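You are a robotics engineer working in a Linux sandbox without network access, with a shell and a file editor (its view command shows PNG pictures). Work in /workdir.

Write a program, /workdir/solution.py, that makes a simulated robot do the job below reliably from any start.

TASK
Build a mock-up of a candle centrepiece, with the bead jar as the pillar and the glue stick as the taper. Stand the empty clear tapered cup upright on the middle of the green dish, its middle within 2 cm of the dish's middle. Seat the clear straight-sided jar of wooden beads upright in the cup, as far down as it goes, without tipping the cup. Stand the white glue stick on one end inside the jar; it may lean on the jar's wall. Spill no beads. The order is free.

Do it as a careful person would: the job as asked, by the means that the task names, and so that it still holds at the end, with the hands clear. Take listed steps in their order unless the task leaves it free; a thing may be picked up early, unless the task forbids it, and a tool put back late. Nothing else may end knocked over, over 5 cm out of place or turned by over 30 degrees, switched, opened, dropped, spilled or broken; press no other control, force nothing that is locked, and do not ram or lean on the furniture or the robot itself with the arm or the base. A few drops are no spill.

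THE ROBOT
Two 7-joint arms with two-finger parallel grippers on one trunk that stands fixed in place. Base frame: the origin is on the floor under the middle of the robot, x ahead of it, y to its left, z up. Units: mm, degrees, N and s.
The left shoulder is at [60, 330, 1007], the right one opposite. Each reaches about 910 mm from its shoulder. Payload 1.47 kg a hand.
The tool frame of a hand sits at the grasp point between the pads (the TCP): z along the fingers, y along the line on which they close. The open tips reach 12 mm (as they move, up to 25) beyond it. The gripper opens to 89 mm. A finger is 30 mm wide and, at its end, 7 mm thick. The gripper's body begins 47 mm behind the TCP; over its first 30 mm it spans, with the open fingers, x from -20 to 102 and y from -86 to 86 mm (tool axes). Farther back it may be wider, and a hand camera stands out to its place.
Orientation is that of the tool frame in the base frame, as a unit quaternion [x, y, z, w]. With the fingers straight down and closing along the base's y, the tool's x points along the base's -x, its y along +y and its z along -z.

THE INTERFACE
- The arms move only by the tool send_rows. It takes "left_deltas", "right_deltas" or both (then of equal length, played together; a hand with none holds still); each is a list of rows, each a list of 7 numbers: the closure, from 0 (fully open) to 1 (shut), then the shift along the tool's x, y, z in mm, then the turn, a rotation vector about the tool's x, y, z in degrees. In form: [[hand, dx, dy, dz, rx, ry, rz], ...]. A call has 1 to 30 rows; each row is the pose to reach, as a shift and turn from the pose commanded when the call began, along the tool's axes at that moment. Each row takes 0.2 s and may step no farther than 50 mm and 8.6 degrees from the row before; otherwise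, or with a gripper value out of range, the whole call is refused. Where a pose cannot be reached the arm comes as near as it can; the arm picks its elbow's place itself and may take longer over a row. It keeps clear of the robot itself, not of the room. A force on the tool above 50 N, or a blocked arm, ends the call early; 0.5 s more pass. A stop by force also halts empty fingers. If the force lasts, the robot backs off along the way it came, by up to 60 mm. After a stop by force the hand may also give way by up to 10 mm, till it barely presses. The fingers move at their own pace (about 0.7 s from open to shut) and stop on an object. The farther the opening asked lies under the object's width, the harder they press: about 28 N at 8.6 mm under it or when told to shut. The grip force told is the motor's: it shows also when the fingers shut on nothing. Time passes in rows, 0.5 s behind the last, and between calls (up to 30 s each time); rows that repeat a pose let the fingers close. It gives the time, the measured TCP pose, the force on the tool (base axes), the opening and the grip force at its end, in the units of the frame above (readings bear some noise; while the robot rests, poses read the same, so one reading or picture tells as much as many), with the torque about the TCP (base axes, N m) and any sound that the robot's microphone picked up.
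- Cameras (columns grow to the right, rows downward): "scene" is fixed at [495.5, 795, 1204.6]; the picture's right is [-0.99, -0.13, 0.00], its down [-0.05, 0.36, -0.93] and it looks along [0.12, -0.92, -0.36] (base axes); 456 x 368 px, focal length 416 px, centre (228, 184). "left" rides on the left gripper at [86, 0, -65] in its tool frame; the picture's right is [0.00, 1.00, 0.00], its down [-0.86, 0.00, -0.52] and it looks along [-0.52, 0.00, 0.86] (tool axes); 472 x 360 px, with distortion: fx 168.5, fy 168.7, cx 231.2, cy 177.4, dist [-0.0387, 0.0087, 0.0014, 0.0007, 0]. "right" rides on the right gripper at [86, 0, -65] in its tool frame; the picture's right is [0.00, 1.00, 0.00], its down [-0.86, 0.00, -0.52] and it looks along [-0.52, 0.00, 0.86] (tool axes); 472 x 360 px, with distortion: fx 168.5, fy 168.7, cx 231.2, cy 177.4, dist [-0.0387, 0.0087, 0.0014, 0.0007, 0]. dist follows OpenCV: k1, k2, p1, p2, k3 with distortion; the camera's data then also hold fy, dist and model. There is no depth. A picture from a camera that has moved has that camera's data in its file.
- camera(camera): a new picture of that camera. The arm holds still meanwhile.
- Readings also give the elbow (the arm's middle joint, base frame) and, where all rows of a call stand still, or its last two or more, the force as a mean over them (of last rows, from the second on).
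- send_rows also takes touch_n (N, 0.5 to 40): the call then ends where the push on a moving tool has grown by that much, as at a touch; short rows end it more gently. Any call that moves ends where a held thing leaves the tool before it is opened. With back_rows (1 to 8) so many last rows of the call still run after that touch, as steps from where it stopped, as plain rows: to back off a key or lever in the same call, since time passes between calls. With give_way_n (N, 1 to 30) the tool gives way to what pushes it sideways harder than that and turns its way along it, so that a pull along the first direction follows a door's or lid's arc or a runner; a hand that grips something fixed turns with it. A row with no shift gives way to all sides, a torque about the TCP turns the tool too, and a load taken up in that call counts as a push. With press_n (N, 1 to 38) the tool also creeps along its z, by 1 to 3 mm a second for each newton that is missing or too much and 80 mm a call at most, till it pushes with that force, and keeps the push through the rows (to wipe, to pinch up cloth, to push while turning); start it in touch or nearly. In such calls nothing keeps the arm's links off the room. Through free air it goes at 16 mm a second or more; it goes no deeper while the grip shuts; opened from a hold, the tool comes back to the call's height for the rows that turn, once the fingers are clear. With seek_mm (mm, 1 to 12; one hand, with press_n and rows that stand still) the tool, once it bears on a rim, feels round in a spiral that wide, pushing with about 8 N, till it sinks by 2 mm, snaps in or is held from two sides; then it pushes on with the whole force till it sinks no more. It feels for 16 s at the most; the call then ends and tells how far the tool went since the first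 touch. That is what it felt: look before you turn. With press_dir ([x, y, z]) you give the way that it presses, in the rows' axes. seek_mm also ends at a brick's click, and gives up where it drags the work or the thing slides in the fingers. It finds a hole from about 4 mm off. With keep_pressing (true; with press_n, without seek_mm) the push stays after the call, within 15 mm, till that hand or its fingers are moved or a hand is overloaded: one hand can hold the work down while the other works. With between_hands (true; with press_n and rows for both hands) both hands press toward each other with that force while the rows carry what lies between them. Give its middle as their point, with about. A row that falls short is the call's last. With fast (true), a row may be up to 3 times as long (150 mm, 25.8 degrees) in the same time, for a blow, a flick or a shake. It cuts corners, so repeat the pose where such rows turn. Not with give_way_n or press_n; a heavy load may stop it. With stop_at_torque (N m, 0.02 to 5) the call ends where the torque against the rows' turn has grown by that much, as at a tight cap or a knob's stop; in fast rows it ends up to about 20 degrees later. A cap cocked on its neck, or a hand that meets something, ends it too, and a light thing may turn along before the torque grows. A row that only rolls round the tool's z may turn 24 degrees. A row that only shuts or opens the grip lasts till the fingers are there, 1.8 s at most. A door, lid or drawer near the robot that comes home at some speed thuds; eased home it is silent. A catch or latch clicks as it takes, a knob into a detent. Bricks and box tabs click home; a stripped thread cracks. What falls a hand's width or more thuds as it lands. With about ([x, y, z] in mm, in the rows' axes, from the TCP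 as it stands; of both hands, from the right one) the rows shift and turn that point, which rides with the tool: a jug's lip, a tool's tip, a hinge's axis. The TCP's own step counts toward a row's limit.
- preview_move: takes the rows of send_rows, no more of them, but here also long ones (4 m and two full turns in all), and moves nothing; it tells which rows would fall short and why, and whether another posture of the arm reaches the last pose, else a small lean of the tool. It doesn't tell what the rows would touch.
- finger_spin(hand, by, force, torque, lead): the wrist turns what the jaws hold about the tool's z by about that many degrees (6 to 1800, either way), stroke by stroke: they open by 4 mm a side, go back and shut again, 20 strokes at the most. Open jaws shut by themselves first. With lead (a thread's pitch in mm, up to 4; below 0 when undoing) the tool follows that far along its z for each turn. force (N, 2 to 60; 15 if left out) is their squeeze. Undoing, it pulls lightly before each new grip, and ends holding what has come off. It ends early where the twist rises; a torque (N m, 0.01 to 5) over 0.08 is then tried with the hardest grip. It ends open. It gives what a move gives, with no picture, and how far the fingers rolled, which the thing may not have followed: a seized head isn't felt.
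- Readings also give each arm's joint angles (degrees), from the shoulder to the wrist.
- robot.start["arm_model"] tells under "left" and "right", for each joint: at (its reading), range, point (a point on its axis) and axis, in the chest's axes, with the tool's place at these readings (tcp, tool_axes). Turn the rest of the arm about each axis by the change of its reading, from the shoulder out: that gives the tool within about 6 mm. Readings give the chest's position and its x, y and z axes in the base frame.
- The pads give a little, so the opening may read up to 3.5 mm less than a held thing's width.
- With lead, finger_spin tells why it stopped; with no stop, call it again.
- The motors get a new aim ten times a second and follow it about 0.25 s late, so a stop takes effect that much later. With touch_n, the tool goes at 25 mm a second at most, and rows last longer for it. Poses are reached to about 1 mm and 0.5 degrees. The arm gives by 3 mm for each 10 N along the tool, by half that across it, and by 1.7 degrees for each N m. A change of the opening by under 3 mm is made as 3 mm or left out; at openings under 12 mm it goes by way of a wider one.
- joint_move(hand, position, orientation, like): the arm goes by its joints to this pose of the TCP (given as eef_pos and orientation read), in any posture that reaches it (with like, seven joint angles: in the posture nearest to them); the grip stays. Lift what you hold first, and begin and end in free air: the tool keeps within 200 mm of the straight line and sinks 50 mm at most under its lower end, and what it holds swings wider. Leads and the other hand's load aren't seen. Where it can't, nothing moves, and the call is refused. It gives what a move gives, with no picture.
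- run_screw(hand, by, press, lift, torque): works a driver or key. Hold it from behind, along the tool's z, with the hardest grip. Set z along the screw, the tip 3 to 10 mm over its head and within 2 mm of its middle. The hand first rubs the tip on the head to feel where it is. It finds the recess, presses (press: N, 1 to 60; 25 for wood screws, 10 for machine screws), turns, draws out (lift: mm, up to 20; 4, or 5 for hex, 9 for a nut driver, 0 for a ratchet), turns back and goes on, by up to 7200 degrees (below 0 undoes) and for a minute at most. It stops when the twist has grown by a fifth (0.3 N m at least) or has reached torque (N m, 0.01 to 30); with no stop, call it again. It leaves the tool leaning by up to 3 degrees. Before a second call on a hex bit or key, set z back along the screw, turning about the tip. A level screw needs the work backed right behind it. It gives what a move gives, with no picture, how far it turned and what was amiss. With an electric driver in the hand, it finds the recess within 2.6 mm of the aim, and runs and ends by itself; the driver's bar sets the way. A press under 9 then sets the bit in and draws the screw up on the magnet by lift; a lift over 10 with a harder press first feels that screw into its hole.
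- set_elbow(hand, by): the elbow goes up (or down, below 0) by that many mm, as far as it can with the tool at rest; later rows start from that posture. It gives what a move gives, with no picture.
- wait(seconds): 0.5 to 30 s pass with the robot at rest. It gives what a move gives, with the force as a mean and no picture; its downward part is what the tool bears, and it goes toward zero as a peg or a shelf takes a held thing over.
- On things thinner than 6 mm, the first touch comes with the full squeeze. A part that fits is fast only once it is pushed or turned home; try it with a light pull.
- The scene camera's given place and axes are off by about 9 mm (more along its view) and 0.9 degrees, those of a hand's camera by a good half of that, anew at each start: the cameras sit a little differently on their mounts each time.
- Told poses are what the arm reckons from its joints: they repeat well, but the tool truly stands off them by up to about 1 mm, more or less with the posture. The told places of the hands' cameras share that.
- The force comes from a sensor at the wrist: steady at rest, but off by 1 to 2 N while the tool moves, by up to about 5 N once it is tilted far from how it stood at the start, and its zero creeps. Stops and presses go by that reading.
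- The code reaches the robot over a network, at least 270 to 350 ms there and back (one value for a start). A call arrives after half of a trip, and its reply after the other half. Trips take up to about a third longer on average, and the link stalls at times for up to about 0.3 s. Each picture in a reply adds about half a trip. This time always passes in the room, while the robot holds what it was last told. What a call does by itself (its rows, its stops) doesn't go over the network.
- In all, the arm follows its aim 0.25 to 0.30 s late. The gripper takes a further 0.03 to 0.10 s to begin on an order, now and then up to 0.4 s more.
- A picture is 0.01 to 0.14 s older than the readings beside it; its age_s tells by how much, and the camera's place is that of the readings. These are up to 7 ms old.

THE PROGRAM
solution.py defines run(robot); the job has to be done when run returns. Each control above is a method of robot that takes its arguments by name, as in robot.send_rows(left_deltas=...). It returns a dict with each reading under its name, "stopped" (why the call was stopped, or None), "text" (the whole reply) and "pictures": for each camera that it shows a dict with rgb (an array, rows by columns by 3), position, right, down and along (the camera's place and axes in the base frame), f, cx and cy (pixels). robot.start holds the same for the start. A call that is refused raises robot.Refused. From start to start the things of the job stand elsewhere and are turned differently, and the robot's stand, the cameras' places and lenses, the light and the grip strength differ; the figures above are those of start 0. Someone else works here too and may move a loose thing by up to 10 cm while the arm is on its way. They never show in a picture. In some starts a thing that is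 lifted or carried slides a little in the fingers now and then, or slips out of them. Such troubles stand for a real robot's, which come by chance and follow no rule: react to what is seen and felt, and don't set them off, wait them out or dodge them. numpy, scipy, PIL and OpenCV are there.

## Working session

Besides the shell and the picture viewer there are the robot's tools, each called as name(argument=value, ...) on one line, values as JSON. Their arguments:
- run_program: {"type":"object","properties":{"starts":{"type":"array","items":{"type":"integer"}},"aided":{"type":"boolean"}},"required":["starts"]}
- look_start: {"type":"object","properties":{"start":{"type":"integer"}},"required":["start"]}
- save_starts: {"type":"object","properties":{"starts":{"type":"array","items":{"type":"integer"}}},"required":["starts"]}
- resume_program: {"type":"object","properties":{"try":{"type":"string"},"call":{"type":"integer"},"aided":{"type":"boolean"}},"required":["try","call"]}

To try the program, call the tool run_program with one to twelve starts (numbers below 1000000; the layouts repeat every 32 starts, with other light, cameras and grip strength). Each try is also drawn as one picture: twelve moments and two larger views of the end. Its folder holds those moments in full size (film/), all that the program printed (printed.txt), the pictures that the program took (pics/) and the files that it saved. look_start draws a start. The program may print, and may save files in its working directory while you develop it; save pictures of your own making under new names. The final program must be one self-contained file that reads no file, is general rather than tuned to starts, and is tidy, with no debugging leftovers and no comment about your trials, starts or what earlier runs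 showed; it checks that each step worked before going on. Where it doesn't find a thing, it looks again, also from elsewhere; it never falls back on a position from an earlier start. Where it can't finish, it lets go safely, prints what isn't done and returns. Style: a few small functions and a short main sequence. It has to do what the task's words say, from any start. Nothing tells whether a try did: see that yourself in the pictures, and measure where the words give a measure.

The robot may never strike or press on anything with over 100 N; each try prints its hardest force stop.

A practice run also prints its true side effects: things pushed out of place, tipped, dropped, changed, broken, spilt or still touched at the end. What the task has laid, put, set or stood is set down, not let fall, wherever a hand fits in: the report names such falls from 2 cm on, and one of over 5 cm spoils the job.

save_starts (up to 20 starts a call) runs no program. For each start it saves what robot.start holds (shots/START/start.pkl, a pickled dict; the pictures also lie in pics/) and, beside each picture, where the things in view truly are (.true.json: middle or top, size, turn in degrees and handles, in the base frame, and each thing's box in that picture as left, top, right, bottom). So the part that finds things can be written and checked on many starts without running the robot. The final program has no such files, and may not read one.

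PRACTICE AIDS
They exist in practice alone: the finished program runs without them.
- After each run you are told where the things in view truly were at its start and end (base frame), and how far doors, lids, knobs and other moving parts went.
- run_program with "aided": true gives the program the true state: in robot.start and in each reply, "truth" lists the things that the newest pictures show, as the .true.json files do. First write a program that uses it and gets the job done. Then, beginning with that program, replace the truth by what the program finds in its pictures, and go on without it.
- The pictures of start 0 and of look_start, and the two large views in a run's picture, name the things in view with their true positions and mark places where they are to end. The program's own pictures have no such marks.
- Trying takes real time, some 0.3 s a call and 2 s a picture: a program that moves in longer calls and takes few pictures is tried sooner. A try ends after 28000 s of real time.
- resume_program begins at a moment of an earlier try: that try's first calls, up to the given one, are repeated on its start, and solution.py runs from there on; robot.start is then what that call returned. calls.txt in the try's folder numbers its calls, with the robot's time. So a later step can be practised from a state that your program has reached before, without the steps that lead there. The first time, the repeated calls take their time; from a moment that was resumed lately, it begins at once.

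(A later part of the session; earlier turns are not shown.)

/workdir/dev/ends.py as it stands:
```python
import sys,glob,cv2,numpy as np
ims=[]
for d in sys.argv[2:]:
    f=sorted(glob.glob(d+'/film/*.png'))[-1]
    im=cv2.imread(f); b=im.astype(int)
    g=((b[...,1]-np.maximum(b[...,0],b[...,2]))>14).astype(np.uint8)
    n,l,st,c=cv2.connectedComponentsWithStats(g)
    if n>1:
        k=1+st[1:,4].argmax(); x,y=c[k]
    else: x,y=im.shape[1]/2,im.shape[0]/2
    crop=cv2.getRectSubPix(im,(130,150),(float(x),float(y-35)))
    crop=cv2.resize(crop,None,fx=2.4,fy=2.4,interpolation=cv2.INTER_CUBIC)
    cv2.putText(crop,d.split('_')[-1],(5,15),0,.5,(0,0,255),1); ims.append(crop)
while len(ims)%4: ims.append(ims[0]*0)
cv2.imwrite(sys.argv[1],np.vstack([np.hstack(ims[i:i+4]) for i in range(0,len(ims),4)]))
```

```bash
cd /workdir && cat solution.py
```

```text
"""Candle centrepiece: the cup on the green dish, the bead jar in the cup, the glue stick in the jar.

Things are found in top views made from the hand cameras' pictures. The program
looks at the dish, does the next missing step and looks again. What no hand can
take all the way is passed on by way of a free spot on the table.
Units: mm, degrees, N; base frame.
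"""
from collections import namedtuple
from contextlib import suppress

import cv2
import numpy as np
from scipy.ndimage import map_coordinates, median_filter
from scipy.optimize import least_squares
from scipy.spatial.transform import Rotation

STEPS = ("cup", "jar", "stick")
UP = np.array([0.0, 0.0, 1.0])
TABLE = 760.0
TABLE_FRONT = 490           # the table begins no nearer than this
SHOULDER = {"left": np.array([60.0, 330.0]), "right": np.array([60.0, -330.0])}
SHOULDER_HEIGHT = 1007
ARM, WRIST = 640, (76, 247)     # shoulder to wrist at most; the wrist from the TCP, across and along the tool
OPEN = 88.8
SLANT = 45                  # lean of the hand from straight down, for looking and for round things
REACH, REACH_DOWN = 850, 710    # from the shoulder, with the hand slanted and straight down
REACH_FAR = 903             # with a flatter hand and the fingertips, only to bring a round thing nearer
CLEAR = TABLE + 200         # the empty hand passes over everything at this height

Round = namedtuple("Round", "radius height grasp_height width")
ROUND = {"dish": Round(63.6, 25, None, None), "cup": Round(42.0, 90, 75, 82.5), "jar": Round(34.1, 85, 85, 67.0)}
IN_DISH, IN_CUP = TABLE + 4, TABLE + 39     # heights of the feet of the cup and the jar when in place
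STICK_LENGTH, STICK_WIDTH = 100, 11
STICK_TO_TCP = 46           # from the held stick's middle, along it
STICK_GRIP = np.array([-4.0, 0.0, 21.0])    # where the pads pinch it, in the tool's axes
FINGER_HALF = 15
# Heights of the TCP and how far it stays short of a thing, for a look at it.
# The white stick shows best in the hand's shadow.
ROUND_LOOKS = ((CLEAR, 45), (CLEAR, 10))
STICK_LOOKS = ((TABLE + 170, -25), (CLEAR, 45), (CLEAR, -10))

Sighting = namedtuple("Sighting", "place yaw score")
Grasp = namedtuple("Grasp", "place tilt roll")


class Setback(Exception):
    """A step went wrong and can be tried again."""


class Stuck(Exception):
    """The job cannot be finished."""


def apart(a, b):
    return float(np.hypot(a[0] - b[0], a[1] - b[1]))


def heading(degrees):
    return np.array([np.cos(np.radians(degrees)), np.sin(np.radians(degrees))])


def wrap(degrees):
    return (degrees + 180) % 360 - 180


def at(xy, z):
    return np.array([xy[0], xy[1], z], float)


# ---------------------------------------------------------------- seeing

class View:
    """A hand camera's picture; mount is the camera's shift and turn from its told place."""

    def __init__(self, picture, mount):
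        self.picture = picture
        self.rgb = picture["rgb"].astype(np.float32)
        self.washed_out = (self.rgb.min(2) > 245).mean()
        colours = np.log(cv2.blur(self.rgb[:240], (5, 5)).reshape(-1, 3) + 10)
        usable = colours[colours.max(1) < np.log(255)]
        self.table_colour = np.median(usable[usable.mean(1) >= np.median(usable.mean(1))], axis=0)
        self.remount(mount)

    def remount(self, mount):
        told = np.array([self.picture[k] for k in ("right", "down", "along")]).T
        self.place = self.picture["position"] + told @ mount[:3]
        self.axes = told @ Rotation.from_rotvec(mount[3:], degrees=True).as_matrix()
        return self

    def pixels(self, points):
        lens = self.picture
        q = (points - self.place) @ self.axes
        x, y = (np.clip(q[..., i] / np.maximum(q[..., 2], 1), -2, 2) for i in (0, 1))
        k1, k2, p1, p2 = lens["dist"][:4]
        r = x * x + y * y
        gain = 1 + k1 * r + k2 * r * r
        u = lens["f"] * (x * gain + 2 * p1 * x * y + p2 * (r + 2 * x * x)) + lens["cx"]
        v = lens["fy"] * (y * gain + 2 * p2 * x * y + p1 * (r + 2 * y * y)) + lens["cy"]
        return np.stack([u, v], -1)

    def colours(self, points):
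        """Log colours, against the table's, seen at a 2-D array of points; black outside the picture."""
        uv = self.pixels(points).astype(np.float32)
        return np.log(np.maximum(cv2.remap(self.rgb, uv, None, cv2.INTER_CUBIC), 0) + 10) - self.table_colour

    def top(self, grid, z):
        """The picture as seen from straight above, for what lies at height z."""
        return self.colours(np.dstack([grid, np.full(grid.shape[:2], z)]))

    def shows(self, grid):
        """Which places at the table's height lie ahead of the gripper's body in the picture."""
        return self.pixels(np.dstack([grid, np.full(grid.shape[:2], TABLE)]))[..., 1] < 270


def square(centre, half, step, yaw=0):
    """A grid of places round a centre; its first axis runs along yaw."""
    line = np.arange(-int(half / step), int(half / step) + 1) * step
    return centre + line[:, None, None] * heading(yaw) + line[None, :, None] * heading(yaw + 90)


def blur(image, sigma):
    return cv2.GaussianBlur(image, (0, 0), sigma)


def ring_mean(image, inner, outer):
    """At each pixel, the mean of the image between two radii."""
    r = np.hypot(*np.mgrid[-int(outer):int(outer) + 1, -int(outer):int(outer) + 1])
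    kernel = ((r >= inner) & (r <= outer)).astype(np.float32)
    return cv2.filter2D(image.astype(np.float32), -1, kernel / kernel.sum())


def rim_score(shade, radius, step, enough, hidden=None):
    """At each pixel, the share of a circle along which an edge runs, best with the lighter side outward."""
    shown = np.ones(shade.shape) if hidden is None else 1.0 - cv2.dilate(hidden.astype(np.uint8), np.ones((5, 5)))
    dx, dy = np.gradient(blur(shade, 1.0), step)
    gain = shown / np.maximum(np.hypot(dx, dy), enough)
    dx, dy = dx * gain, dy * gain
    n = int(radius / step) + 3
    x, y = np.mgrid[-n:n + 1, -n:n + 1]
    band, angle = np.exp(-(np.hypot(x, y) - radius / step) ** 2), np.arctan2(y, x)
    terms = [(dx, np.cos(angle)), (dy, np.sin(angle)),
             (dx * dx - dy * dy, np.cos(2 * angle)), (2 * dx * dy, np.sin(2 * angle))]
    found = sum(cv2.filter2D(image, -1, band * wave) for image, wave in terms) / 2
    return found / np.maximum(cv2.filter2D(shown, -1, band), 0.75 * band.sum())


def greenness(top):
    return top[..., 1] - np.maximum(top[..., 0], top[..., 2])


def dish_score(view, grid, step, foot):
    green = greenness(view.top(grid, foot + ROUND["dish"].height))
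    rim = rim_score(-green, ROUND["dish"].radius, step, 0.015)
    return rim * np.minimum(ring_mean(green > 0.07, 0, 60 / step) / 0.3, 1)


def cup_score(view, grid, step, foot):
    """The cup is a disc a little greener than the table round it; the outline of a dish is not its rim."""
    top = view.top(grid, foot + ROUND["cup"].height)
    tint = blur(top[..., 1] - top[..., 0], 1.0)
    coloured = tint > 0.11
    outline = cv2.morphologyEx(coloured.astype(np.uint8), cv2.MORPH_GRADIENT, np.ones((3, 3))) > 0
    rim = rim_score(top[..., :2].mean(2), ROUND["cup"].radius, step, 0.008, outline | (top.mean(2) < -1.1))
    if foot > TABLE:
        return rim
    bare = bare_table(top, step)
    inside, outside = (ring_mean(tint * bare, a / step, b / step) / (ring_mean(bare, a / step, b / step) + 0.01)
                       for a, b in ((0, 38), (46, 62)))
    return rim * (0.8 + 0.2 * np.clip((inside - outside) / 0.015, -1, 1)) * (1 - 0.8 * ring_mean(~bare, 0, 38 / step))


def bead_score(view, grid, step, foot):
    """The beads are a brown, speckled disc with little brown round it."""
    top = view.top(grid, foot + 15)
    brown = np.clip((top[..., 0] - top[..., 2] - 0.15) / 0.15, 0, 1)
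    grey = top.mean(2)
    speckle = np.minimum(np.abs(blur(grey, 1 / step) - blur(grey, 4 / step)) / 0.04, 1)
    speckled = np.minimum(ring_mean(speckle, 0, 20 / step) / 0.6, 1)
    return ring_mean(brown, 0, 27 / step) * speckled - ring_mean(brown, 55 / step, 65 / step) / 2


def jar_score(view, grid, step, foot):
    grey = view.top(grid, foot + ROUND["jar"].height).mean(2)
    rim = rim_score(grey, ROUND["jar"].radius, step, 0.008, grey < -1.1)
    return 0.6 * bead_score(view, grid, step, foot) + 0.4 * rim


def nest_score(view, grid, step, foot):
    """From straight above, the jar in the cup is a disc of beads and their mirror images, on green."""
    top = view.top(grid, foot + ROUND["jar"].height)
    brown = np.clip((top[..., 0] - top[..., 1]) / 0.05, 0, 1)
    return ring_mean(brown, 0, 32 / step) - ring_mean(brown, 33 / step, 40 / step)


FINDERS = {     # score, height of the foot, least score
    "dish": (dish_score, TABLE, 0.5), "cup": (cup_score, TABLE, 0.55), "jar": (jar_score, TABLE, 0.72),
    "cup on dish": (cup_score, IN_DISH, 0.4), "jar in cup": (nest_score, IN_CUP, 0.45), "stick": (None, TABLE, 0.62)}


def match_round(view, name, near, within):
    rate, foot, _ = FINDERS[name]
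    step = 1.0 if within <= 150 else 2.0
    grid = square(near, within + 70, step)
    score = rate(view, grid, step, foot)
    away = np.linalg.norm(grid - near, axis=2)
    i, j = np.unravel_index(np.where(away <= within, score - 0.1 * away / max(within, 12), -1).argmax(), score.shape)
    around = score[i - 1:i + 2, j - 1:j + 2]
    weight = np.maximum(around - around.mean(), 1e-9)[..., None]
    return Sighting((grid[i - 1:i + 2, j - 1:j + 2] * weight).sum((0, 1)) / weight.sum(), 0, score[i, j])


def bare_table(top, step):
    """Where a top view shows nothing but the white table."""
    top = blur(top, 2 / step)
    return (top.mean(2) > -0.6) & (np.ptp(top, axis=2) < 0.13)


def bare_floor(top):
    return (top.mean(2) < -0.6) & (top[..., 0] - top[..., 2] > 0.2)


def over_floor(top, step):
    """Where a light strip runs along the first axis with the floor on either side."""
    floor, beside = bare_floor(top), round(11 / step)
    return (top.mean(2) > -0.4) & np.roll(floor, beside, 1) & np.roll(floor, -beside, 1)


def match_stick(view, near, within, yaw, step):
    """The stick is a light strip between two faint but sharp edges, with bare table on either side.
    Up to half of it may jut out over the floor. Along the table's edge only its inner side shows, as a dark line."""
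    def aside(image, mm):
        return np.roll(image, round(mm / step), 1)

    def lengthwise(image):
        return cv2.blur(image.astype(np.float32), (3, int(70 / step)))

    def share(line, margin):
        """The share of the stick's length along which a line runs, less what runs on beyond its ends."""
        along = np.abs(np.arange(-int(margin / step), int(margin / step) + 1) * step)
        weight = np.where(along <= STICK_LENGTH / 2, step, -step) / STICK_LENGTH
        return cv2.filter2D(line.astype(np.float32), -1, weight[:, None])

    def side(sign, enough, margin):
        line = share(np.clip(sign * slope / enough, -1, 1) * cv2.erode(bare, np.ones((3, 5))), margin)
        return np.maximum(aside(line, sign * 3.2), aside(line, sign * 5.2))

    grid = square(near, within + 85, step, yaw)
    top = view.top(grid, TABLE + STICK_WIDTH / 2)
    bare = bare_table(top, step).astype(np.uint8)
    floor = lengthwise(bare_floor(top)) > 0.5
    grey = cv2.GaussianBlur(top.mean(2), (0, 0), 0.7, sigmaY=2 / step)
    slope = np.gradient(grey, step, axis=1)
    slope -= median_filter(slope * bare, (1, int(12 / step) * 2 + 1))
    grain = blur(np.minimum(np.abs(slope), 0.01), 20 / step)
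    beyond = round(11 / step)
    uneven = sum(np.abs(np.roll(grey, beyond, axis) - np.roll(grey, -beyond, axis)) for axis in (0, 1))
    rise, fall = (side(sign, 0.001 + 2 * grain, 64) for sign in (1, -1))
    clutter = np.maximum(lengthwise(np.minimum(uneven, 0.4)) - 0.09, 0)
    on_table = lengthwise(aside(bare, 11) & aside(bare, -11)) > 0.25
    jutting = np.clip(share(over_floor(top, step), 64), 0, 0.45) * on_table
    score = (rise + fall) / 4 + np.minimum(rise, fall) / 2 + jutting - 3 * clutter
    for sign in (1, -1):
        at_edge = aside(floor, -18 * sign) & aside(floor, -36 * sign) & (aside(lengthwise(bare), -4 * sign) > 0.6)
        dark_line = np.minimum(side(sign, 0.005, 70), aside(side(-sign, 0.005, 70), 11 * sign))
        score = np.maximum(score, dark_line * at_edge)
    score = blur(score, 0.7)
    score[(np.linalg.norm(grid - near, axis=2) > within) | (grid[..., 0] < TABLE_FRONT) | ~view.shows(grid)] = -1
    best = np.unravel_index(score.argmax(), score.shape)
    return Sighting(grid[best], yaw, score[best])


def stick_middle(view, stick):
    """Go by whichever end shows sharply; the other may be washed out or hidden."""
    top = view.top(square(stick.place, 100, 1.0, stick.yaw), TABLE + STICK_WIDTH / 2)
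    slope = np.gradient(blur(top.mean(2), 0.7), axis=1)[:, 88:113]
    bare = cv2.erode(bare_table(top, 1.0).astype(np.uint8), np.ones((7, 7)))[:, 88:113]
    slope = (slope - np.median(slope * bare, axis=1, keepdims=True)) * bare
    section = np.median(slope[60:141], axis=0)
    shown = np.clip(slope @ section / (section @ section + 1e-9), 0, 2) + 4 * over_floor(top, 1.0)[:, 100]
    past_end = np.abs(np.arange(-60, 61)) - STICK_LENGTH / 2
    fit = np.convolve(shown, np.select([past_end > 0, past_end > -10], [-1, 1], 0.2), "valid")
    return stick.place + (fit.argmax() - len(fit) // 2) * heading(stick.yaw)


def best_stick(view, near, within):
    best = max((match_stick(view, near, within, yaw, 2.0) for yaw in range(0, 180, 5)), key=lambda s: s.score)
    best = max((match_stick(view, best.place, 12, best.yaw + d, 1.0) for d in range(-4, 5)), key=lambda s: s.score)
    return best._replace(place=stick_middle(view, best))


def find(view, name, near, within):
    """The best match for a thing within a distance of a place, or None. A wide search asks for less."""
    best = best_stick(view, near, within) if name == "stick" else match_round(view, name, near, within)
    return best if best.score > FINDERS[name][2] * (1 if within <= 150 else 0.8) else None


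def dish_astray(view, dish):
    """Whether a patch of green shows beside the place where the dish stood."""
    grid = square(dish, 170, 2.0)
    green = greenness(view.top(grid, TABLE + 15)) > 0.07
    return ring_mean(green & (np.linalg.norm(grid - dish, axis=2) > 75), 0, 6).max() > 0.85


def bead_pattern(view, xy, foot, yaw, half):
    top = np.exp(view.top(square(xy, half, 1.0, yaw), foot + 18))
    return blur(np.maximum(top[..., 0] - top[..., 1:].max(2), 0).astype(np.float32), 1.0)


def rim_ahead(view, hand, sunk):
    """How far the middle of the held jar's rim is ahead of the TCP, from the rim's far side."""
    yaw, shifts = hand.yaw(), np.arange(-12, 12.1, 0.5)
    arc = hand.place[:2] + ROUND["jar"].radius * heading(yaw + np.arange(-45, 46, 3)).T
    grey = view.top(arc + shifts[:, None, None] * heading(yaw), hand.place[2] - sunk).mean(2)
    edge = np.tanh(np.gradient(blur(grey, 1.0), axis=0) / 0.03).mean(1)
    return shifts[edge.argmax()]


def bead_template(view, hand):
    """How the beads lie in the jar that has just been gripped."""
< truncated lines 320-628 >
...len(looks) + 4):
        (viewer, look), last = looks[0], bench.place(name)
        if viewer.stretch(last) <= REACH + 30 or viewer is bench.nearest(last):
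            view = look_over(bench.use(viewer), last, *look)
            if sighting := find(view, name, last, 140):
                bench.seen[name] = sighting
                if apart(sighting.place, last) < 12:
                    return view
                continue
        if not (looks := looks[1:]):
            break
    del bench.seen[name]
    return None


def locate(bench, name, hand=None):
    """See a thing from above and return the view. If it is not where it was, search the table with both cameras."""
    lookouts = [(viewer, (x, y)) for x in (660, 600, 720, 540) for viewer in bench.hands
                for y in range(-360, 361, 120) if viewer.stretch((x, y)) < REACH - 20]
    if name in bench.seen:
        lookouts.sort(key=lambda lookout: (apart(lookout[1], bench.place(name)) // 130, lookout[0].side))
    for viewer, xy in lookouts:
        if name not in bench.seen:
            survey(bench, viewer, xy, [name])
        if name in bench.seen and (view := follow(bench, name, hand or bench.active)):
            return view
    raise Stuck(f"the {name} was not found")


def free_spot(bench, hand, name, reach):
    """Bare table that both hands reach, as far as may be from the other things."""
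    survey(bench, hand, (620, 20 * hand.sign), [])
    room = cv2.distanceTransform(bench.bare.astype(np.uint8), cv2.DIST_L2, 3) * 5.0
    stretch = np.max([np.linalg.norm(bench.grid - shoulder, axis=2) for shoulder in SHOULDER.values()], axis=0)
    others = np.min([np.linalg.norm(bench.grid - s.place, axis=2) for n, s in bench.seen.items() if n != name], axis=0)
    worth = np.minimum(others, 200) + 1.5 * np.minimum(room, 100) - 0.1 * stretch
    worth[(stretch > reach) | (room < 40) | (others < 125)] = -np.inf
    if not np.isfinite(worth.max()):
        raise Stuck(f"there is no free spot to pass the {name} on")
    return bench.grid[np.unravel_index(worth.argmax(), worth.shape)]


def foot_height(bench, name):
    return IN_DISH if bench.on_dish(name) else TABLE


def pick_round(bench, hand, name, reach):
    """Take the cup or the jar by its top, after a last look from close by."""
    shape, foot = ROUND[name], foot_height(bench, name)
    kind, within = ("cup on dish", 12) if name == "cup" and bench.on_dish(name) else (name, 110)
    for _ in range(4):
        last = bench.place(name)
        sighting = find(look_over(hand, last, foot + shape.grasp_height + 45), kind, last, within)
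        if not sighting:
            raise Setback(f"the {name} is no longer there")
        bench.seen[name] = sighting
        if hand.stretch(sighting.place) > reach:
            raise Setback(f"the {name} has moved farther off")
        if apart(sighting.place, last) < 4:
            break
    else:
        raise Setback(f"the {name} keeps moving")
    tilt = SLANT + np.clip(hand.stretch(sighting.place) - REACH - 15, 0, 12)
    if hand.move(hand.within_reach(sighting.place, foot + shape.grasp_height, tilt), tilt, touch=4):
        raise Setback(f"the fingers met something on the way to the {name}")
    hand.grip(name, shape.width)


def carry(bench, hand, xy):
    """Carry low over the table, and higher only where the other tall thing is in the way."""
    name = hand.holding
    other = bench.seen.get("jar" if name == "cup" else "cup")
    way = np.linspace(hand.place[:2], xy, 50)
    blocked = other is not None and np.linalg.norm(way - other.place, axis=1).min() < 110
    hand.lift_to(TABLE + (118 if blocked else 48) + ROUND[name].grasp_height)
    hand.move(at(xy, hand.place[2]))


def set_down(bench, hand, foot, slack=22):
    """Lower the held round thing till it bears. Let go only if that is at the right height, and tell."""
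    name = hand.holding
    level = foot + ROUND[name].grasp_height
    if not hand.move(at(hand.place, level - 15), touch=4) or hand.place[2] > level + slack:
        return False
    bench.note(name, hand.place)
    hand.jaws(OPEN)
    hand.move(hand.place - 60 * hand.attitude.apply(UP))
    return True


def cup_onto_dish(bench, hand):
    """Hold the cup over the dish, see the dish through it, and set it down on the middle."""
    for _ in range(3):
        dish = bench.place("dish")
        carry(bench, hand, dish)
        sighting = find(hand.look(), "dish", dish, 120)
        if not sighting or hand.stretch(sighting.place) > REACH + 15:
            break
        bench.seen["dish"] = sighting
        if apart(sighting.place, dish) < 4 and set_down(bench, hand, IN_DISH, 18):
            return
    raise Setback("the cup could not be set on the dish")


def jar_into_cup(bench, hand):
    """Lower the jar into the cup, allowing for how it hangs in the fingers."""
    beads = bead_template(hand.look(), hand)
    cup = bench.place("cup")
    over = IN_DISH + ROUND["cup"].height + 25 + ROUND["jar"].grasp_height
    carry(bench, hand, cup + (hand.place[:2] - cup) * min(130 / apart(hand.place, cup), 1))
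    for shift in ((0, 0), (0, 0), (-3, 0), (3, 0), (0, 3), (0, -3)):
        hand.lift_to(over)
        hand.move(at(cup, over))
        view = hand.look()
        if dish_astray(view, bench.place("dish")):
            raise Setback("the dish has moved")
        ahead, sunk, lean = jar_in_hand(view, hand, beads)
        if lean > 2:
            hand.move(hand.place, hand.tilt - min(lean, 7))
            ahead, sunk, lean = jar_in_hand(hand.look(), hand, beads)
        hand.move(at(cup + shift - ahead * heading(hand.yaw()), over + sunk - 12))
        if set_down(bench, hand, IN_CUP + sunk, 14):
            return
    raise Setback("the jar did not go down into the cup")


def bring_round(bench, name, goal, finish):
    """Take the cup or the jar to its goal, or to where a hand can go on with it."""
    if name not in bench.seen:
        locate(bench, name)
    here, there = bench.place(name), bench.place(goal)
    hand, spot, reach = bench.nearest(here, there), None, REACH + 15
    if hand.stretch(here, there) > REACH:
        hand, reach = bench.nearest(here), REACH_FAR
        if hand.stretch(here) > reach or bench.nearest(there).stretch(there) > REACH:
            raise Stuck(f"the {name} or the {goal} is out of reach")
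        spot = free_spot(bench, hand, name, REACH - 50)
    if not bench.on_dish(name):
        locate(bench, name, hand)
    if hand.stretch(bench.place(name)) > reach:
        return
    pick_round(bench, bench.use(hand), name, reach)
    if spot is None:
        finish(bench, hand)
    else:
        carry(bench, hand, spot)
        if not set_down(bench, hand, TABLE):
            raise Setback(f"the {name} did not come to rest on the table")
    hand.park()


def end_grasp(bench, hand):
    """The grasp from straight above at the better end of the stick, so that it hangs down once the hand is level."""
    stick, choices = bench.seen["stick"], []
    for yaw in (stick.yaw, stick.yaw + 180):
        xy = stick.place + heading(yaw) * STICK_TO_TCP
        roll = wrap(hand.bearing(xy) - yaw)
        crowded = max(0, 130 - min(apart(xy + d * heading(yaw), bench.place("jar")) for d in (0, 40, 80)))
        jutting = max(0, bench.front_edge() - xy[0])
        awkward = 3 * max(hand.stretch(xy), REACH_DOWN - 20) + 0.2 * abs(roll) + 500 * (abs(roll) > 165)
        choices.append((awkward + 3 * crowded + 15 * jutting, Grasp(xy, 0, roll)))
    return min(choices, key=lambda choice: choice[0])[1]


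def far_grasp(bench, hand):
    """A leaning grasp, which reaches farther but serves only to lay the stick down nearer."""
    stick = bench.seen["stick"]
    xy = min((stick.place + end * heading(stick.yaw) for end in (-25, 25)), key=hand.stretch)
    tilt = max(hand.stretch(xy) - REACH_DOWN, 0) / 4 + 1
    if tilt > 22:
        raise Stuck("the stick lies out of reach")
    xy = xy - STICK_GRIP[2] * np.sin(np.radians(tilt)) * hand.outward(xy)
    return Grasp(xy, tilt, (hand.bearing(xy) - stick.yaw + 90) % 180 - 90)


def pick_stick(bench, hand, grasp):
    """After a last look from close by, feel for the table astride the stick, pinch the stick and lift it."""
    hand.move(hand.within_reach(grasp.place, CLEAR, grasp.tilt), grasp.tilt, grasp.roll)
    hand.jaws(34 - grasp.tilt / 3)
    if hand.move(at(grasp.place, TABLE + 45), touch=4):
        raise Setback("the hand met something on the way to the stick")
    stick = bench.seen["stick"]
    if sighting := find(hand.look(), "stick", stick.place, 110):
        along, across = (abs((sighting.place - stick.place) @ heading(stick.yaw + turn)) for turn in (0, 90))
        if along > 15 and across < 22:
            raise Setback("the stick has shifted lengthwise")
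    if not hand.move(at(grasp.place, TABLE + 14), touch=3) or hand.place[2] > TABLE + 29 + grasp.tilt / 4:
        raise Setback("the fingers did not come down on the table")
    hand.move(at(grasp.place, hand.place[2] + 1.5 - grasp.tilt / 5))
    hand.grip("stick", STICK_WIDTH)
    hand.taken = grasp
    hand.lift_to(TABLE + 80)


def lay_stick(bench, hand, grasp):
    hand.move(hand.within_reach(grasp.place, hand.place[2], grasp.tilt), grasp.tilt, grasp.roll)
    hand.move(at(grasp.place, TABLE + 26 + grasp.tilt / 5), touch=12)
    bench.note("stick", hand.place - hand.attitude.apply([STICK_TO_TCP, 0, 0]))
    hand.jaws(34 - grasp.tilt / 3)
    hand.lift_to(TABLE + 70)
    hand.jaws(OPEN)


def stand_stick(bench, hand):
    """Turn the stick upright, lower it into the middle of the jar and push it down among the beads."""
    jar = bench.place("jar")
    rim = IN_CUP + ROUND["jar"].height
    over = rim + STICK_LENGTH + 30
    if apart(hand.place, jar) > 200:
        halt = jar + 160 * (hand.place[:2] - jar) / apart(hand.place, jar) + (50, 0)
        halt -= hand.outward(halt) * max(hand.stretch(halt) - REACH + 30, 0)
        hand.move(at(halt, TABLE + 145), SLANT, 0)
    hand.lift_to(over)
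    hand.move(at(jar - 10 * hand.outward(jar), over), 62, 0)
    view = hand.look()
    if dish_astray(view, bench.place("dish")):
        raise Setback("the dish has moved")
    droop = stick_droop(view, hand)
    if droop > 32:
        hand.move(at(jar - 40 * hand.outward(jar), over))
        droop = stick_droop(hand.look(), hand, 22)
    if droop > 55:
        raise Setback("the stick has swung too far in the fingers")
    grip = hand.aimed(at(jar, over), 90 - droop, 0).apply(STICK_GRIP)
    hand.move(at(jar - grip[:2], over), 90 - droop)
    lowest = rim + FINGER_HALF + 5 - 25 * np.sin(np.radians(max(droop, 0)))
    hand.move(at(hand.place, lowest), touch=4)
    if hand.place[2] + grip[2] - STICK_LENGTH > IN_CUP + 26:
        raise Setback("the stick met something above the beads")
    bench.note("stick", jar)
    hand.jaws(45)
    hand.lift_to(over)
    hand.jaws(OPEN)


def bring_stick(bench):
    """Take the stick to the jar, or to where a hand can go on with it."""
    def able(hand):
        return hand.stretch(end_grasp(bench, hand).place) <= REACH_DOWN

    locate(bench, "stick")
    stick, jar = bench.place("stick"), bench.place("jar")
    hand = min(filter(able, bench.hands), key=lambda hand: hand.stretch(jar), default=bench.nearest(stick))
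    direct = able(hand) and hand.stretch(jar) <= REACH + 10
    spot = None if direct else free_spot(bench, hand, "stick", REACH_DOWN)
    if hand is not bench.active or not direct:
        locate(bench, "stick", hand)
    if apart(bench.place("stick"), stick) > 10:
        return
    grasp = end_grasp(bench, hand) if direct or able(hand) else far_grasp(bench, hand)
    pick_stick(bench, bench.use(hand), grasp)
    if direct:
        stand_stick(bench, hand)
    elif grasp.tilt:
        lay_stick(bench, hand, grasp._replace(place=spot))
    else:
        xy = spot + (0, STICK_TO_TCP * hand.sign)
        lay_stick(bench, hand, Grasp(xy, 0, hand.bearing(xy) - 90 * hand.sign))


def inspect(bench):
    """Look at the dish and return the name of the first thing that it still lacks."""
    load = [name for name in STEPS if bench.on_dish(name)]
    view = locate(bench, "dish")
    dish = bench.place("dish")
    for name in load:
        if not bench.on_dish(name):
            bench.note(name, dish)
    jar = find(view, "jar in cup", dish, 30)
    if jar:
        bench.seen["jar"] = bench.seen["cup"] = jar
        if apart(jar.place, dish) > 20:
            raise Stuck("the cup with the jar stands off the dish's middle")
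        return None if bench.on_dish("stick") and stick_in_jar(view, jar.place) else "stick"
    if not bench.on_dish("cup"):
        return "cup"
    cup = find(look_over(bench.active, dish, CLEAR, 110), "cup on dish", bench.place("cup"), 25)
    if not cup:
        del bench.seen["cup"]
        return "cup"
    agreed = apart(cup.place, bench.place("cup")) < 7
    bench.note("cup", (cup.place + bench.place("cup")) / 2 if agreed else cup.place)
    return "jar" if apart(cup.place, dish) < 12 else "cup"


def withdraw(bench):
    """Set down what the hand still holds, where it was taken if that can be done, then open the hand and park it."""
    hand = bench.active
    for _ in range(3):
        with suppress(Setback):
            if hand.holding == "stick":
                hand.lift_to(CLEAR + 55)
                lay_stick(bench, hand, hand.taken)
            elif hand.holding:
                carry(bench, hand, bench.place(hand.holding))
                set_down(bench, hand, foot_height(bench, hand.holding), 40)
    if hand.holding:
        hand.move(at(hand.place, TABLE + 25), touch=4)
    if hand.lost:
        bench.note(hand.lost, hand.place)
        hand.lost = None
    if hand.asked < OPEN:
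        hand.jaws(min(hand.opening + 15, OPEN))
        hand.lift_to(CLEAR)
        hand.jaws(OPEN)
    hand.park()


def build(bench):
    """Do the next missing step till none is left. After a setback, begin afresh from the parked posture."""
    get_ready(bench)
    upset = False
    for _ in range(30):
        try:
            if upset:
                withdraw(bench)
                upset = False
            bench.missing = inspect(bench)
            if bench.missing == "cup":
                bring_round(bench, "cup", "dish", cup_onto_dish)
            elif bench.missing == "jar":
                bring_round(bench, "jar", "cup", jar_into_cup)
            elif bench.missing == "stick":
                bring_stick(bench)
            else:
                return
        except Setback as setback:
            print(f"Trying again: {setback}.")
            upset = True
    raise Stuck("too many tries")


def run(robot):
    bench = Bench(robot)
    try:
        build(bench)
        print("The centrepiece is built.")
    except (Setback, Stuck, robot.Refused) as reason:
        print(f"Stopping: {reason}. Not in place: {', '.join(STEPS[STEPS.index(bench.missing):])}.")
    with suppress(Setback, robot.Refused):
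        withdraw(bench)
```

View /tmp/e.png

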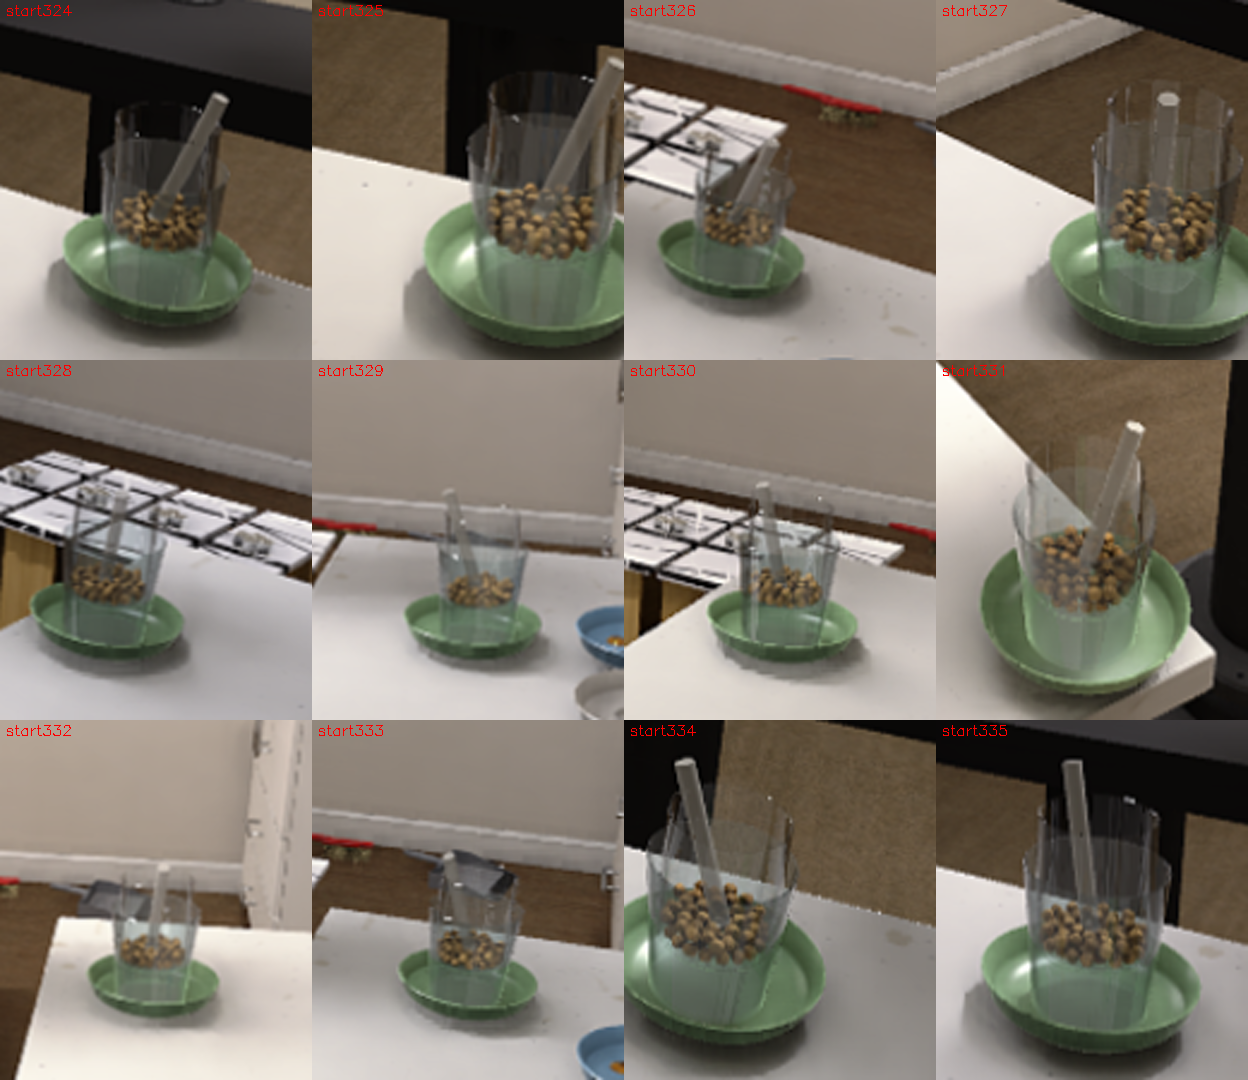

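run_program(starts=[336,337,338,339,340,341,342,343,344,345,346,347], aided=false)

```text
start 336: the program ran to its end; ended at 256 s after 112 calls; force stops 0; side effects: none; picture: runs/037_start336/film.png
truly, at the start (base frame, mm): rinsing cup middle [691.0, -35.0, 805.0], turned -15.0 degrees; green dish middle [724.0, 183.0, 773.0], turned 167.0 degrees; bead jar middle [860.0, -337.0, 803.0], turned -46.0 degrees; glue stick middle [680.0, -200.0, 765.0], turned 0.0 degrees
truly, at the end (base frame, mm): rinsing cup middle [726.0, 183.0, 809.0], turned 3.0 degrees; green dish middle [724.0, 183.0, 773.0], turned 167.0 degrees; bead jar middle [725.0, 183.0, 843.0], turned -15.0 degrees; glue stick middle [724.0, 166.0, 859.0], turned 25.0 degrees
Trying again: the jar slipped out of the fingers.
The centrepiece is built.

start 337: the program ran to its end; ended at 222 s after 94 calls; force stops 0; side effects: none; picture: runs/037_start337/film.png
truly, at the start (base frame, mm): rinsing cup middle [699.0, -16.0, 805.0], turned 147.0 degrees; green dish middle [697.0, 201.0, 773.0], turned -3.0 degrees; bead jar middle [717.0, -178.0, 803.0], turned 72.0 degrees; glue stick middle [630.0, -200.0, 765.0], turned 0.0 degrees
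truly, at the end (base frame, mm): rinsing cup middle [696.0, 201.0, 809.0], turned 169.0 degrees; green dish middle [697.0, 201.0, 773.0], turned -3.0 degrees; bead jar middle [697.0, 201.0, 843.0], turned 99.0 degrees; glue stick middle [698.0, 185.0, 859.0], turned 28.0 degrees
The centrepiece is built.

start 338: the program ran to its end; ended at 332 s after 147 calls; force stops 0; side effects: none; picture: runs/037_start338/film.png
truly, at the start (base frame, mm): rinsing cup middle [771.0, 63.0, 805.0], turned -17.0 degrees; green dish middle [674.0, 314.0, 773.0], turned -173.0 degrees; bead jar middle [811.0, -108.0, 803.0], turned -24.0 degrees; glue stick middle [680.0, -200.0, 765.0], turned 0.0 degrees
truly, at the end (base frame, mm): rinsing cup middle [674.0, 312.0, 809.0], turned 1.0 degrees; green dish middle [674.0, 314.0, 773.0], turned -173.0 degrees; bead jar middle [674.0, 312.0, 843.0], turned -14.0 degrees; glue stick middle [667.0, 325.0, 859.0], turned 21.0 degrees
The centrepiece is built.

start 339: the program ran to its end; ended at 407 s after 180 calls; force stops 0; side effects: none; picture: runs/037_start339/film.png
truly, at the start (base frame, mm): rinsing cup middle [661.0, -28.0, 805.0], turned 46.0 degrees; green dish middle [695.0, 268.0, 773.0], turned -51.0 degrees; bead jar middle [806.0, -197.0, 803.0], turned 6.0 degrees; glue stick middle [680.0, -150.0, 765.0], turned 0.0 degrees
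truly, at the end (base frame, mm): rinsing cup middle [697.0, 267.0, 809.0], turned 71.0 degrees; green dish middle [695.0, 268.0, 773.0], turned -51.0 degrees; bead jar middle [696.0, 267.0, 843.0], turned 22.0 degrees; glue stick middle [685.0, 252.0, 860.0], turned 15.0 degrees
Trying again: the jar slipped out of the fingers.
The centrepiece is built.

start 340: the program ran to its end; ended at 216 s after 93 calls; force stops 0; side effects: none; picture: runs/037_start340/film.png
truly, at the start (base frame, mm): rinsing cup middle [632.0, 79.0, 805.0], turned -85.0 degrees; green dish middle [608.0, 356.0, 773.0], turned -20.0 degrees; bead jar middle [725.0, -80.0, 803.0], turned 71.0 degrees; glue stick middle [580.0, -150.0, 765.0], turned 0.0 degrees
truly, at the end (base frame, mm): rinsing cup middle [611.0, 357.0, 809.0], turned -58.0 degrees; green dish middle [608.0, 356.0, 773.0], turned -20.0 degrees; bead jar middle [611.0, 357.0, 843.0], turned 80.0 degrees; glue stick middle [596.0, 350.0, 857.0], turned -22.0 degrees
The centrepiece is built.

start 341: the program ran to its end; ended at 288 s after 118 calls; force stops 0; side effects: none; picture: runs/037_start341/film.png
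truly, at the start (base frame, mm): rinsing cup middle [704.0, 28.0, 805.0], turned 176.0 degrees; green dish middle [731.0, 197.0, 773.0], turned -54.0 degrees; bead jar middle [781.0, -370.0, 803.0], turned 88.0 degrees; glue stick middle [630.0, -200.0, 765.0], turned 0.0 degrees
truly, at the end (base frame, mm): rinsing cup middle [732.0, 200.0, 809.0], turned -169.0 degrees; green dish middle [731.0, 197.0, 773.0], turned -54.0 degrees; bead jar middle [732.0, 200.0, 843.0], turned 135.0 degrees; glue stick middle [719.0, 211.0, 859.0], turned 17.0 degrees
truly, parts that move: glue gun switch slides from 0 (shut) to 10 (open) mm: 0 at the start, 0 to 0 on the way, 0 at the end; glue gun trigger slides from 0 (shut) to 14 (open) mm: -0 at the start, -0 to -0 on the way, -0 at the end
The centrepiece is built.

start 342: the program ran to its end; ended at 228 s after 95 calls; force stops 0; side effects: none; picture: runs/037_start342/film.png
truly, at the start (base frame, mm): rinsing cup middle [673.0, 27.0, 805.0], turned 177.0 degrees; green dish middle [684.0, 233.0, 773.0], turned 136.0 degrees; bead jar middle [698.0, -196.0, 803.0], turned 96.0 degrees; glue stick middle [630.0, -200.0, 765.0], turned 0.0 degrees
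truly, at the end (base frame, mm): rinsing cup middle [688.0, 233.0, 809.0], turned -165.0 degrees; green dish middle [684.0, 233.0, 773.0], turned 136.0 degrees; bead jar middle [686.0, 234.0, 843.0], turned 95.0 degrees; glue stick middle [668.0, 231.0, 858.0], turned 37.0 degrees
The centrepiece is built.

start 343: the program ran to its end; ended at 256 s after 112 calls; force stops 0; side effects: none; picture: runs/037_start343/film.png
truly, at the start (base frame, mm): rinsing cup middle [763.0, -64.0, 805.0], turned -21.0 degrees; green dish middle [737.0, 161.0, 773.0], turned 78.0 degrees; bead jar middle [694.0, -264.0, 803.0], turned -158.0 degrees; glue stick middle [630.0, -200.0, 765.0], turned 0.0 degrees
truly, at the end (base frame, mm): rinsing cup middle [737.0, 161.0, 809.0], turned -6.0 degrees; green dish middle [737.0, 161.0, 773.0], turned 78.0 degrees; bead jar middle [737.0, 161.0, 843.0], turned -128.0 degrees; glue stick middle [720.0, 168.0, 860.0], turned -22.0 degrees
Trying again: the stick has shifted lengthwise.
The centrepiece is built.

start 344: the program ran to its end; ended at 314 s after 137 calls; force stops 0; side effects: none; picture: runs/037_start344/film.png
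truly, at the start (base frame, mm): rinsing cup middle [837.0, -118.0, 805.0], turned 116.0 degrees; green dish middle [750.0, 70.0, 773.0], turned -106.0 degrees; bead jar middle [800.0, -319.0, 803.0], turned 157.0 degrees; glue stick middle [680.0, -150.0, 765.0], turned 0.0 degrees
truly, at the end (base frame, mm): rinsing cup middle [750.0, 70.0, 809.0], turned 132.0 degrees; green dish middle [750.0, 70.0, 773.0], turned -106.0 degrees; bead jar middle [751.0, 70.0, 843.0], turned -176.0 degrees; glue stick middle [759.0, 82.0, 858.0], turned 128.0 degrees
truly, parts that move: glue gun switch slides from 0 (shut) to 10 (open) mm: 0 at the start, 0 to 0 on the way, 0 at the end; glue gun trigger slides from 0 (shut) to 14 (open) mm: -0 at the start, -0 to -0 on the way, -0 at the end
Trying again: the fingers did not shut on the stick.
The centrepiece is built.

start 345: the program ran to its end; ended at 490 s after 197 calls; force stops 0; side effects: none; picture: runs/037_start345/film.png
truly, at the start (base frame, mm): rinsing cup middle [679.0, -13.0, 805.0], turned 79.0 degrees; green dish middle [706.0, 261.0, 773.0], turned 14.0 degrees; bead jar middle [772.0, -330.0, 803.0], turned -19.0 degrees; glue stick middle [630.0, -200.0, 765.0], turned 0.0 degrees
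truly, at the end (base frame, mm): rinsing cup middle [706.0, 261.0, 809.0], turned 102.0 degrees; green dish middle [706.0, 261.0, 773.0], turned 14.0 degrees; bead jar middle [706.0, 261.0, 843.0], turned 21.0 degrees; glue stick middle [695.0, 249.0, 858.0], turned -75.0 degrees
Trying again: the fingers did not shut on the stick.
The centrepiece is built.

start 346: the program ran to its end; ended at 225 s after 97 calls; force stops 0; side effects: none; picture: runs/037_start346/film.png
truly, at the start (base frame, mm): rinsing cup middle [722.0, -56.0, 805.0], turned 116.0 degrees; green dish middle [689.0, 198.0, 773.0], turned -27.0 degrees; bead jar middle [601.0, 52.0, 803.0], turned 166.0 degrees; glue stick middle [630.0, -150.0, 765.0], turned 0.0 degrees
truly, at the end (base frame, mm): rinsing cup middle [688.0, 198.0, 809.0], turned 134.0 degrees; green dish middle [689.0, 198.0, 773.0], turned -27.0 degrees; bead jar middle [689.0, 197.0, 843.0], turned 157.0 degrees; glue stick middle [700.0, 182.0, 860.0], turned 27.0 degrees
The centrepiece is built.

start 347: the program ran to its end; ended at 287 s after 130 calls; force stops 0; side effects: none; picture: runs/037_start347/film.png
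truly, at the start (base frame, mm): rinsing cup middle [626.0, 21.0, 805.0], turned 55.0 degrees; green dish middle [626.0, 317.0, 773.0], turned -80.0 degrees; bead jar middle [623.0, -364.0, 803.0], turned -90.0 degrees; glue stick middle [580.0, -200.0, 765.0], turned 0.0 degrees
truly, at the end (base frame, mm): rinsing cup middle [624.0, 316.0, 809.0], turned 82.0 degrees; green dish middle [626.0, 317.0, 773.0], turned -80.0 degrees; bead jar middle [623.0, 316.0, 842.0], turned -28.0 degrees; glue stick middle [606.0, 309.0, 859.0], turned -10.0 degrees
The centrepiece is built.
```

run_program(starts=[348,349,350,351,352,353,354,355], aided=false)

```text
start 348: the program ran to its end; ended at 216 s after 90 calls; force stops 0; side effects: none; picture: runs/038_start348/film.png
truly, at the start (base frame, mm): rinsing cup middle [770.0, -112.0, 805.0], turned 46.0 degrees; green dish middle [702.0, 133.0, 773.0], turned 47.0 degrees; bead jar middle [669.0, -374.0, 803.0], turned -178.0 degrees; glue stick middle [680.0, -250.0, 765.0], turned 0.0 degrees
truly, at the end (base frame, mm): rinsing cup middle [703.0, 133.0, 809.0], turned 64.0 degrees; green dish middle [702.0, 133.0, 773.0], turned 47.0 degrees; bead jar middle [703.0, 133.0, 843.0], turned -138.0 degrees; glue stick middle [687.0, 136.0, 860.0], turned 5.0 degrees
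The centrepiece is built.

start 349: the program ran to its end; ended at 395 s after 164 calls; force stops 0; side effects: none; picture: runs/038_start349/film.png
truly, at the start (base frame, mm): rinsing cup middle [764.0, -159.0, 805.0], turned 81.0 degrees; green dish middle [748.0, 317.0, 773.0], turned 46.0 degrees; bead jar middle [685.0, -13.0, 803.0], turned -79.0 degrees; glue stick middle [680.0, -200.0, 765.0], turned 0.0 degrees
truly, at the end (base frame, mm): rinsing cup middle [748.0, 317.0, 809.0], turned 119.0 degrees; green dish middle [748.0, 317.0, 773.0], turned 46.0 degrees; bead jar middle [748.0, 317.0, 843.0], turned -65.0 degrees; glue stick middle [761.0, 321.0, 859.0], turned 127.0 degrees
Trying again: the fingers did not come down on the table.
The centrepiece is built.

start 350: the program ran to its end; ended at 375 s after 157 calls; force stops 0; side effects: none; picture: runs/038_start350/film.png
truly, at the start (base frame, mm): rinsing cup middle [785.0, 21.0, 805.0], turned -177.0 degrees; green dish middle [680.0, 265.0, 773.0], turned 79.0 degrees; bead jar middle [868.0, -117.0, 803.0], turned 141.0 degrees; glue stick middle [680.0, -200.0, 765.0], turned 0.0 degrees
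truly, at the end (base frame, mm): rinsing cup middle [680.0, 266.0, 809.0], turned -158.0 degrees; green dish middle [680.0, 265.0, 773.0], turned 79.0 degrees; bead jar middle [680.0, 266.0, 843.0], turned 128.0 degrees; glue stick middle [669.0, 257.0, 858.0], turned 113.0 degrees
Trying again: the jar slipped out of the fingers.
Trying again: the stick slipped out of the fingers.
The centrepiece is built.

start 351: the program ran to its end; ended at 349 s after 160 calls; force stops 0; side effects: none; picture: runs/038_start351/film.png
truly, at the start (base frame, mm): rinsing cup middle [742.0, 198.0, 805.0], turned 66.0 degrees; green dish middle [712.0, 330.0, 773.0], turned 3.0 degrees; bead jar middle [751.0, -344.0, 803.0], turned -168.0 degrees; glue stick middle [630.0, -200.0, 765.0], turned 0.0 degrees
truly, at the end (base frame, mm): rinsing cup middle [713.0, 328.0, 809.0], turned 77.0 degrees; green dish middle [712.0, 330.0, 773.0], turned 3.0 degrees; bead jar middle [713.0, 329.0, 843.0], turned -121.0 degrees; glue stick middle [698.0, 320.0, 859.0], turned 0.0 degrees
truly, parts that move: glue gun switch slides from 0 (shut) to 10 (open) mm: 0 at the start, 0 to 0 on the way, 0 at the end
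Trying again: the cup is no longer there.
The centrepiece is built.

start 352: the program ran to its end; ended at 455 s after 197 calls; force stops 0; side effects: none; picture: runs/038_start352/film.png
truly, at the start (base frame, mm): rinsing cup middle [755.0, -150.0, 805.0], turned 82.0 degrees; green dish middle [683.0, 239.0, 773.0], turned -112.0 degrees; bead jar middle [737.0, -289.0, 803.0], turned 48.0 degrees; glue stick middle [630.0, -200.0, 765.0], turned 0.0 degrees
truly, at the end (base frame, mm): rinsing cup middle [685.0, 240.0, 809.0], turned 108.0 degrees; green dish middle [683.0, 239.0, 773.0], turned -112.0 degrees; bead jar middle [685.0, 240.0, 843.0], turned 87.0 degrees; glue stick middle [683.0, 225.0, 859.0], turned -30.0 degrees
Trying again: the stick slipped out of the fingers.
Trying again: the stick slipped out of the fingers.
Trying again: the stick slipped out of the fingers.
Trying again: the stick slipped out of the fingers.
The centrepiece is built.

start 353: the program ran to its end; ended at 358 s after 153 calls; force stops 0; side effects: none; picture: runs/038_start353/film.png
truly, at the start (base frame, mm): rinsing cup middle [683.0, -75.0, 805.0], turned -84.0 degrees; green dish middle [776.0, 236.0, 773.0], turned 24.0 degrees; bead jar middle [870.0, -329.0, 803.0], turned -4.0 degrees; glue stick middle [680.0, -200.0, 765.0], turned 0.0 degrees
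truly, at the end (base frame, mm): rinsing cup middle [780.0, 235.0, 809.0], turned -59.0 degrees; green dish middle [776.0, 236.0, 773.0], turned 24.0 degrees; bead jar middle [778.0, 235.0, 842.0], turned 41.0 degrees; glue stick middle [761.0, 232.0, 857.0], turned -7.0 degrees
Trying again: the stick slipped out of the fingers.
The centrepiece is built.

start 354: the program ran to its end; ended at 337 s after 136 calls; force stops 0; side effects: none; picture: runs/038_start354/film.png
truly, at the start (base frame, mm): rinsing cup middle [655.0, 2.0, 805.0], turned 141.0 degrees; green dish middle [686.0, 205.0, 773.0], turned -90.0 degrees; bead jar middle [721.0, -144.0, 803.0], turned 126.0 degrees; glue stick middle [630.0, -200.0, 765.0], turned 0.0 degrees
truly, at the end (base frame, mm): rinsing cup middle [686.0, 206.0, 809.0], turned 158.0 degrees; green dish middle [686.0, 205.0, 773.0], turned -90.0 degrees; bead jar middle [686.0, 206.0, 843.0], turned 125.0 degrees; glue stick middle [694.0, 192.0, 859.0], turned 28.0 degrees
Trying again: the stick slipped out of the fingers.
Trying again: the stick slipped out of the fingers.
The centrepiece is built.

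start 355: the program ran to its end; ended at 231 s after 95 calls; force stops 0; side effects: none; picture: runs/038_start355/film.png
truly, at the start (base frame, mm): rinsing cup middle [725.0, -25.0, 805.0], turned -177.0 degrees; green dish middle [590.0, 267.0, 773.0], turned -76.0 degrees; bead jar middle [578.0, 19.0, 803.0], turned 33.0 degrees; glue stick middle [580.0, -200.0, 765.0], turned 0.0 degrees
truly, at the end (base frame, mm): rinsing cup middle [592.0, 268.0, 809.0], turned -157.0 degrees; green dish middle [590.0, 267.0, 773.0], turned -76.0 degrees; bead jar middle [592.0, 268.0, 843.0], turned 35.0 degrees; glue stick middle [583.0, 252.0, 861.0], turned 28.0 degrees
The centrepiece is built.
```

```bash
cd /workdir && python3 dev/ends.py /tmp/e37.png runs/037_start* && python3 dev/ends.py /tmp/e38.png runs/038_start*; ls /tmp/e37.png /tmp/e38.png
```

```text
/tmp/e37.png
/tmp/e38.png
```

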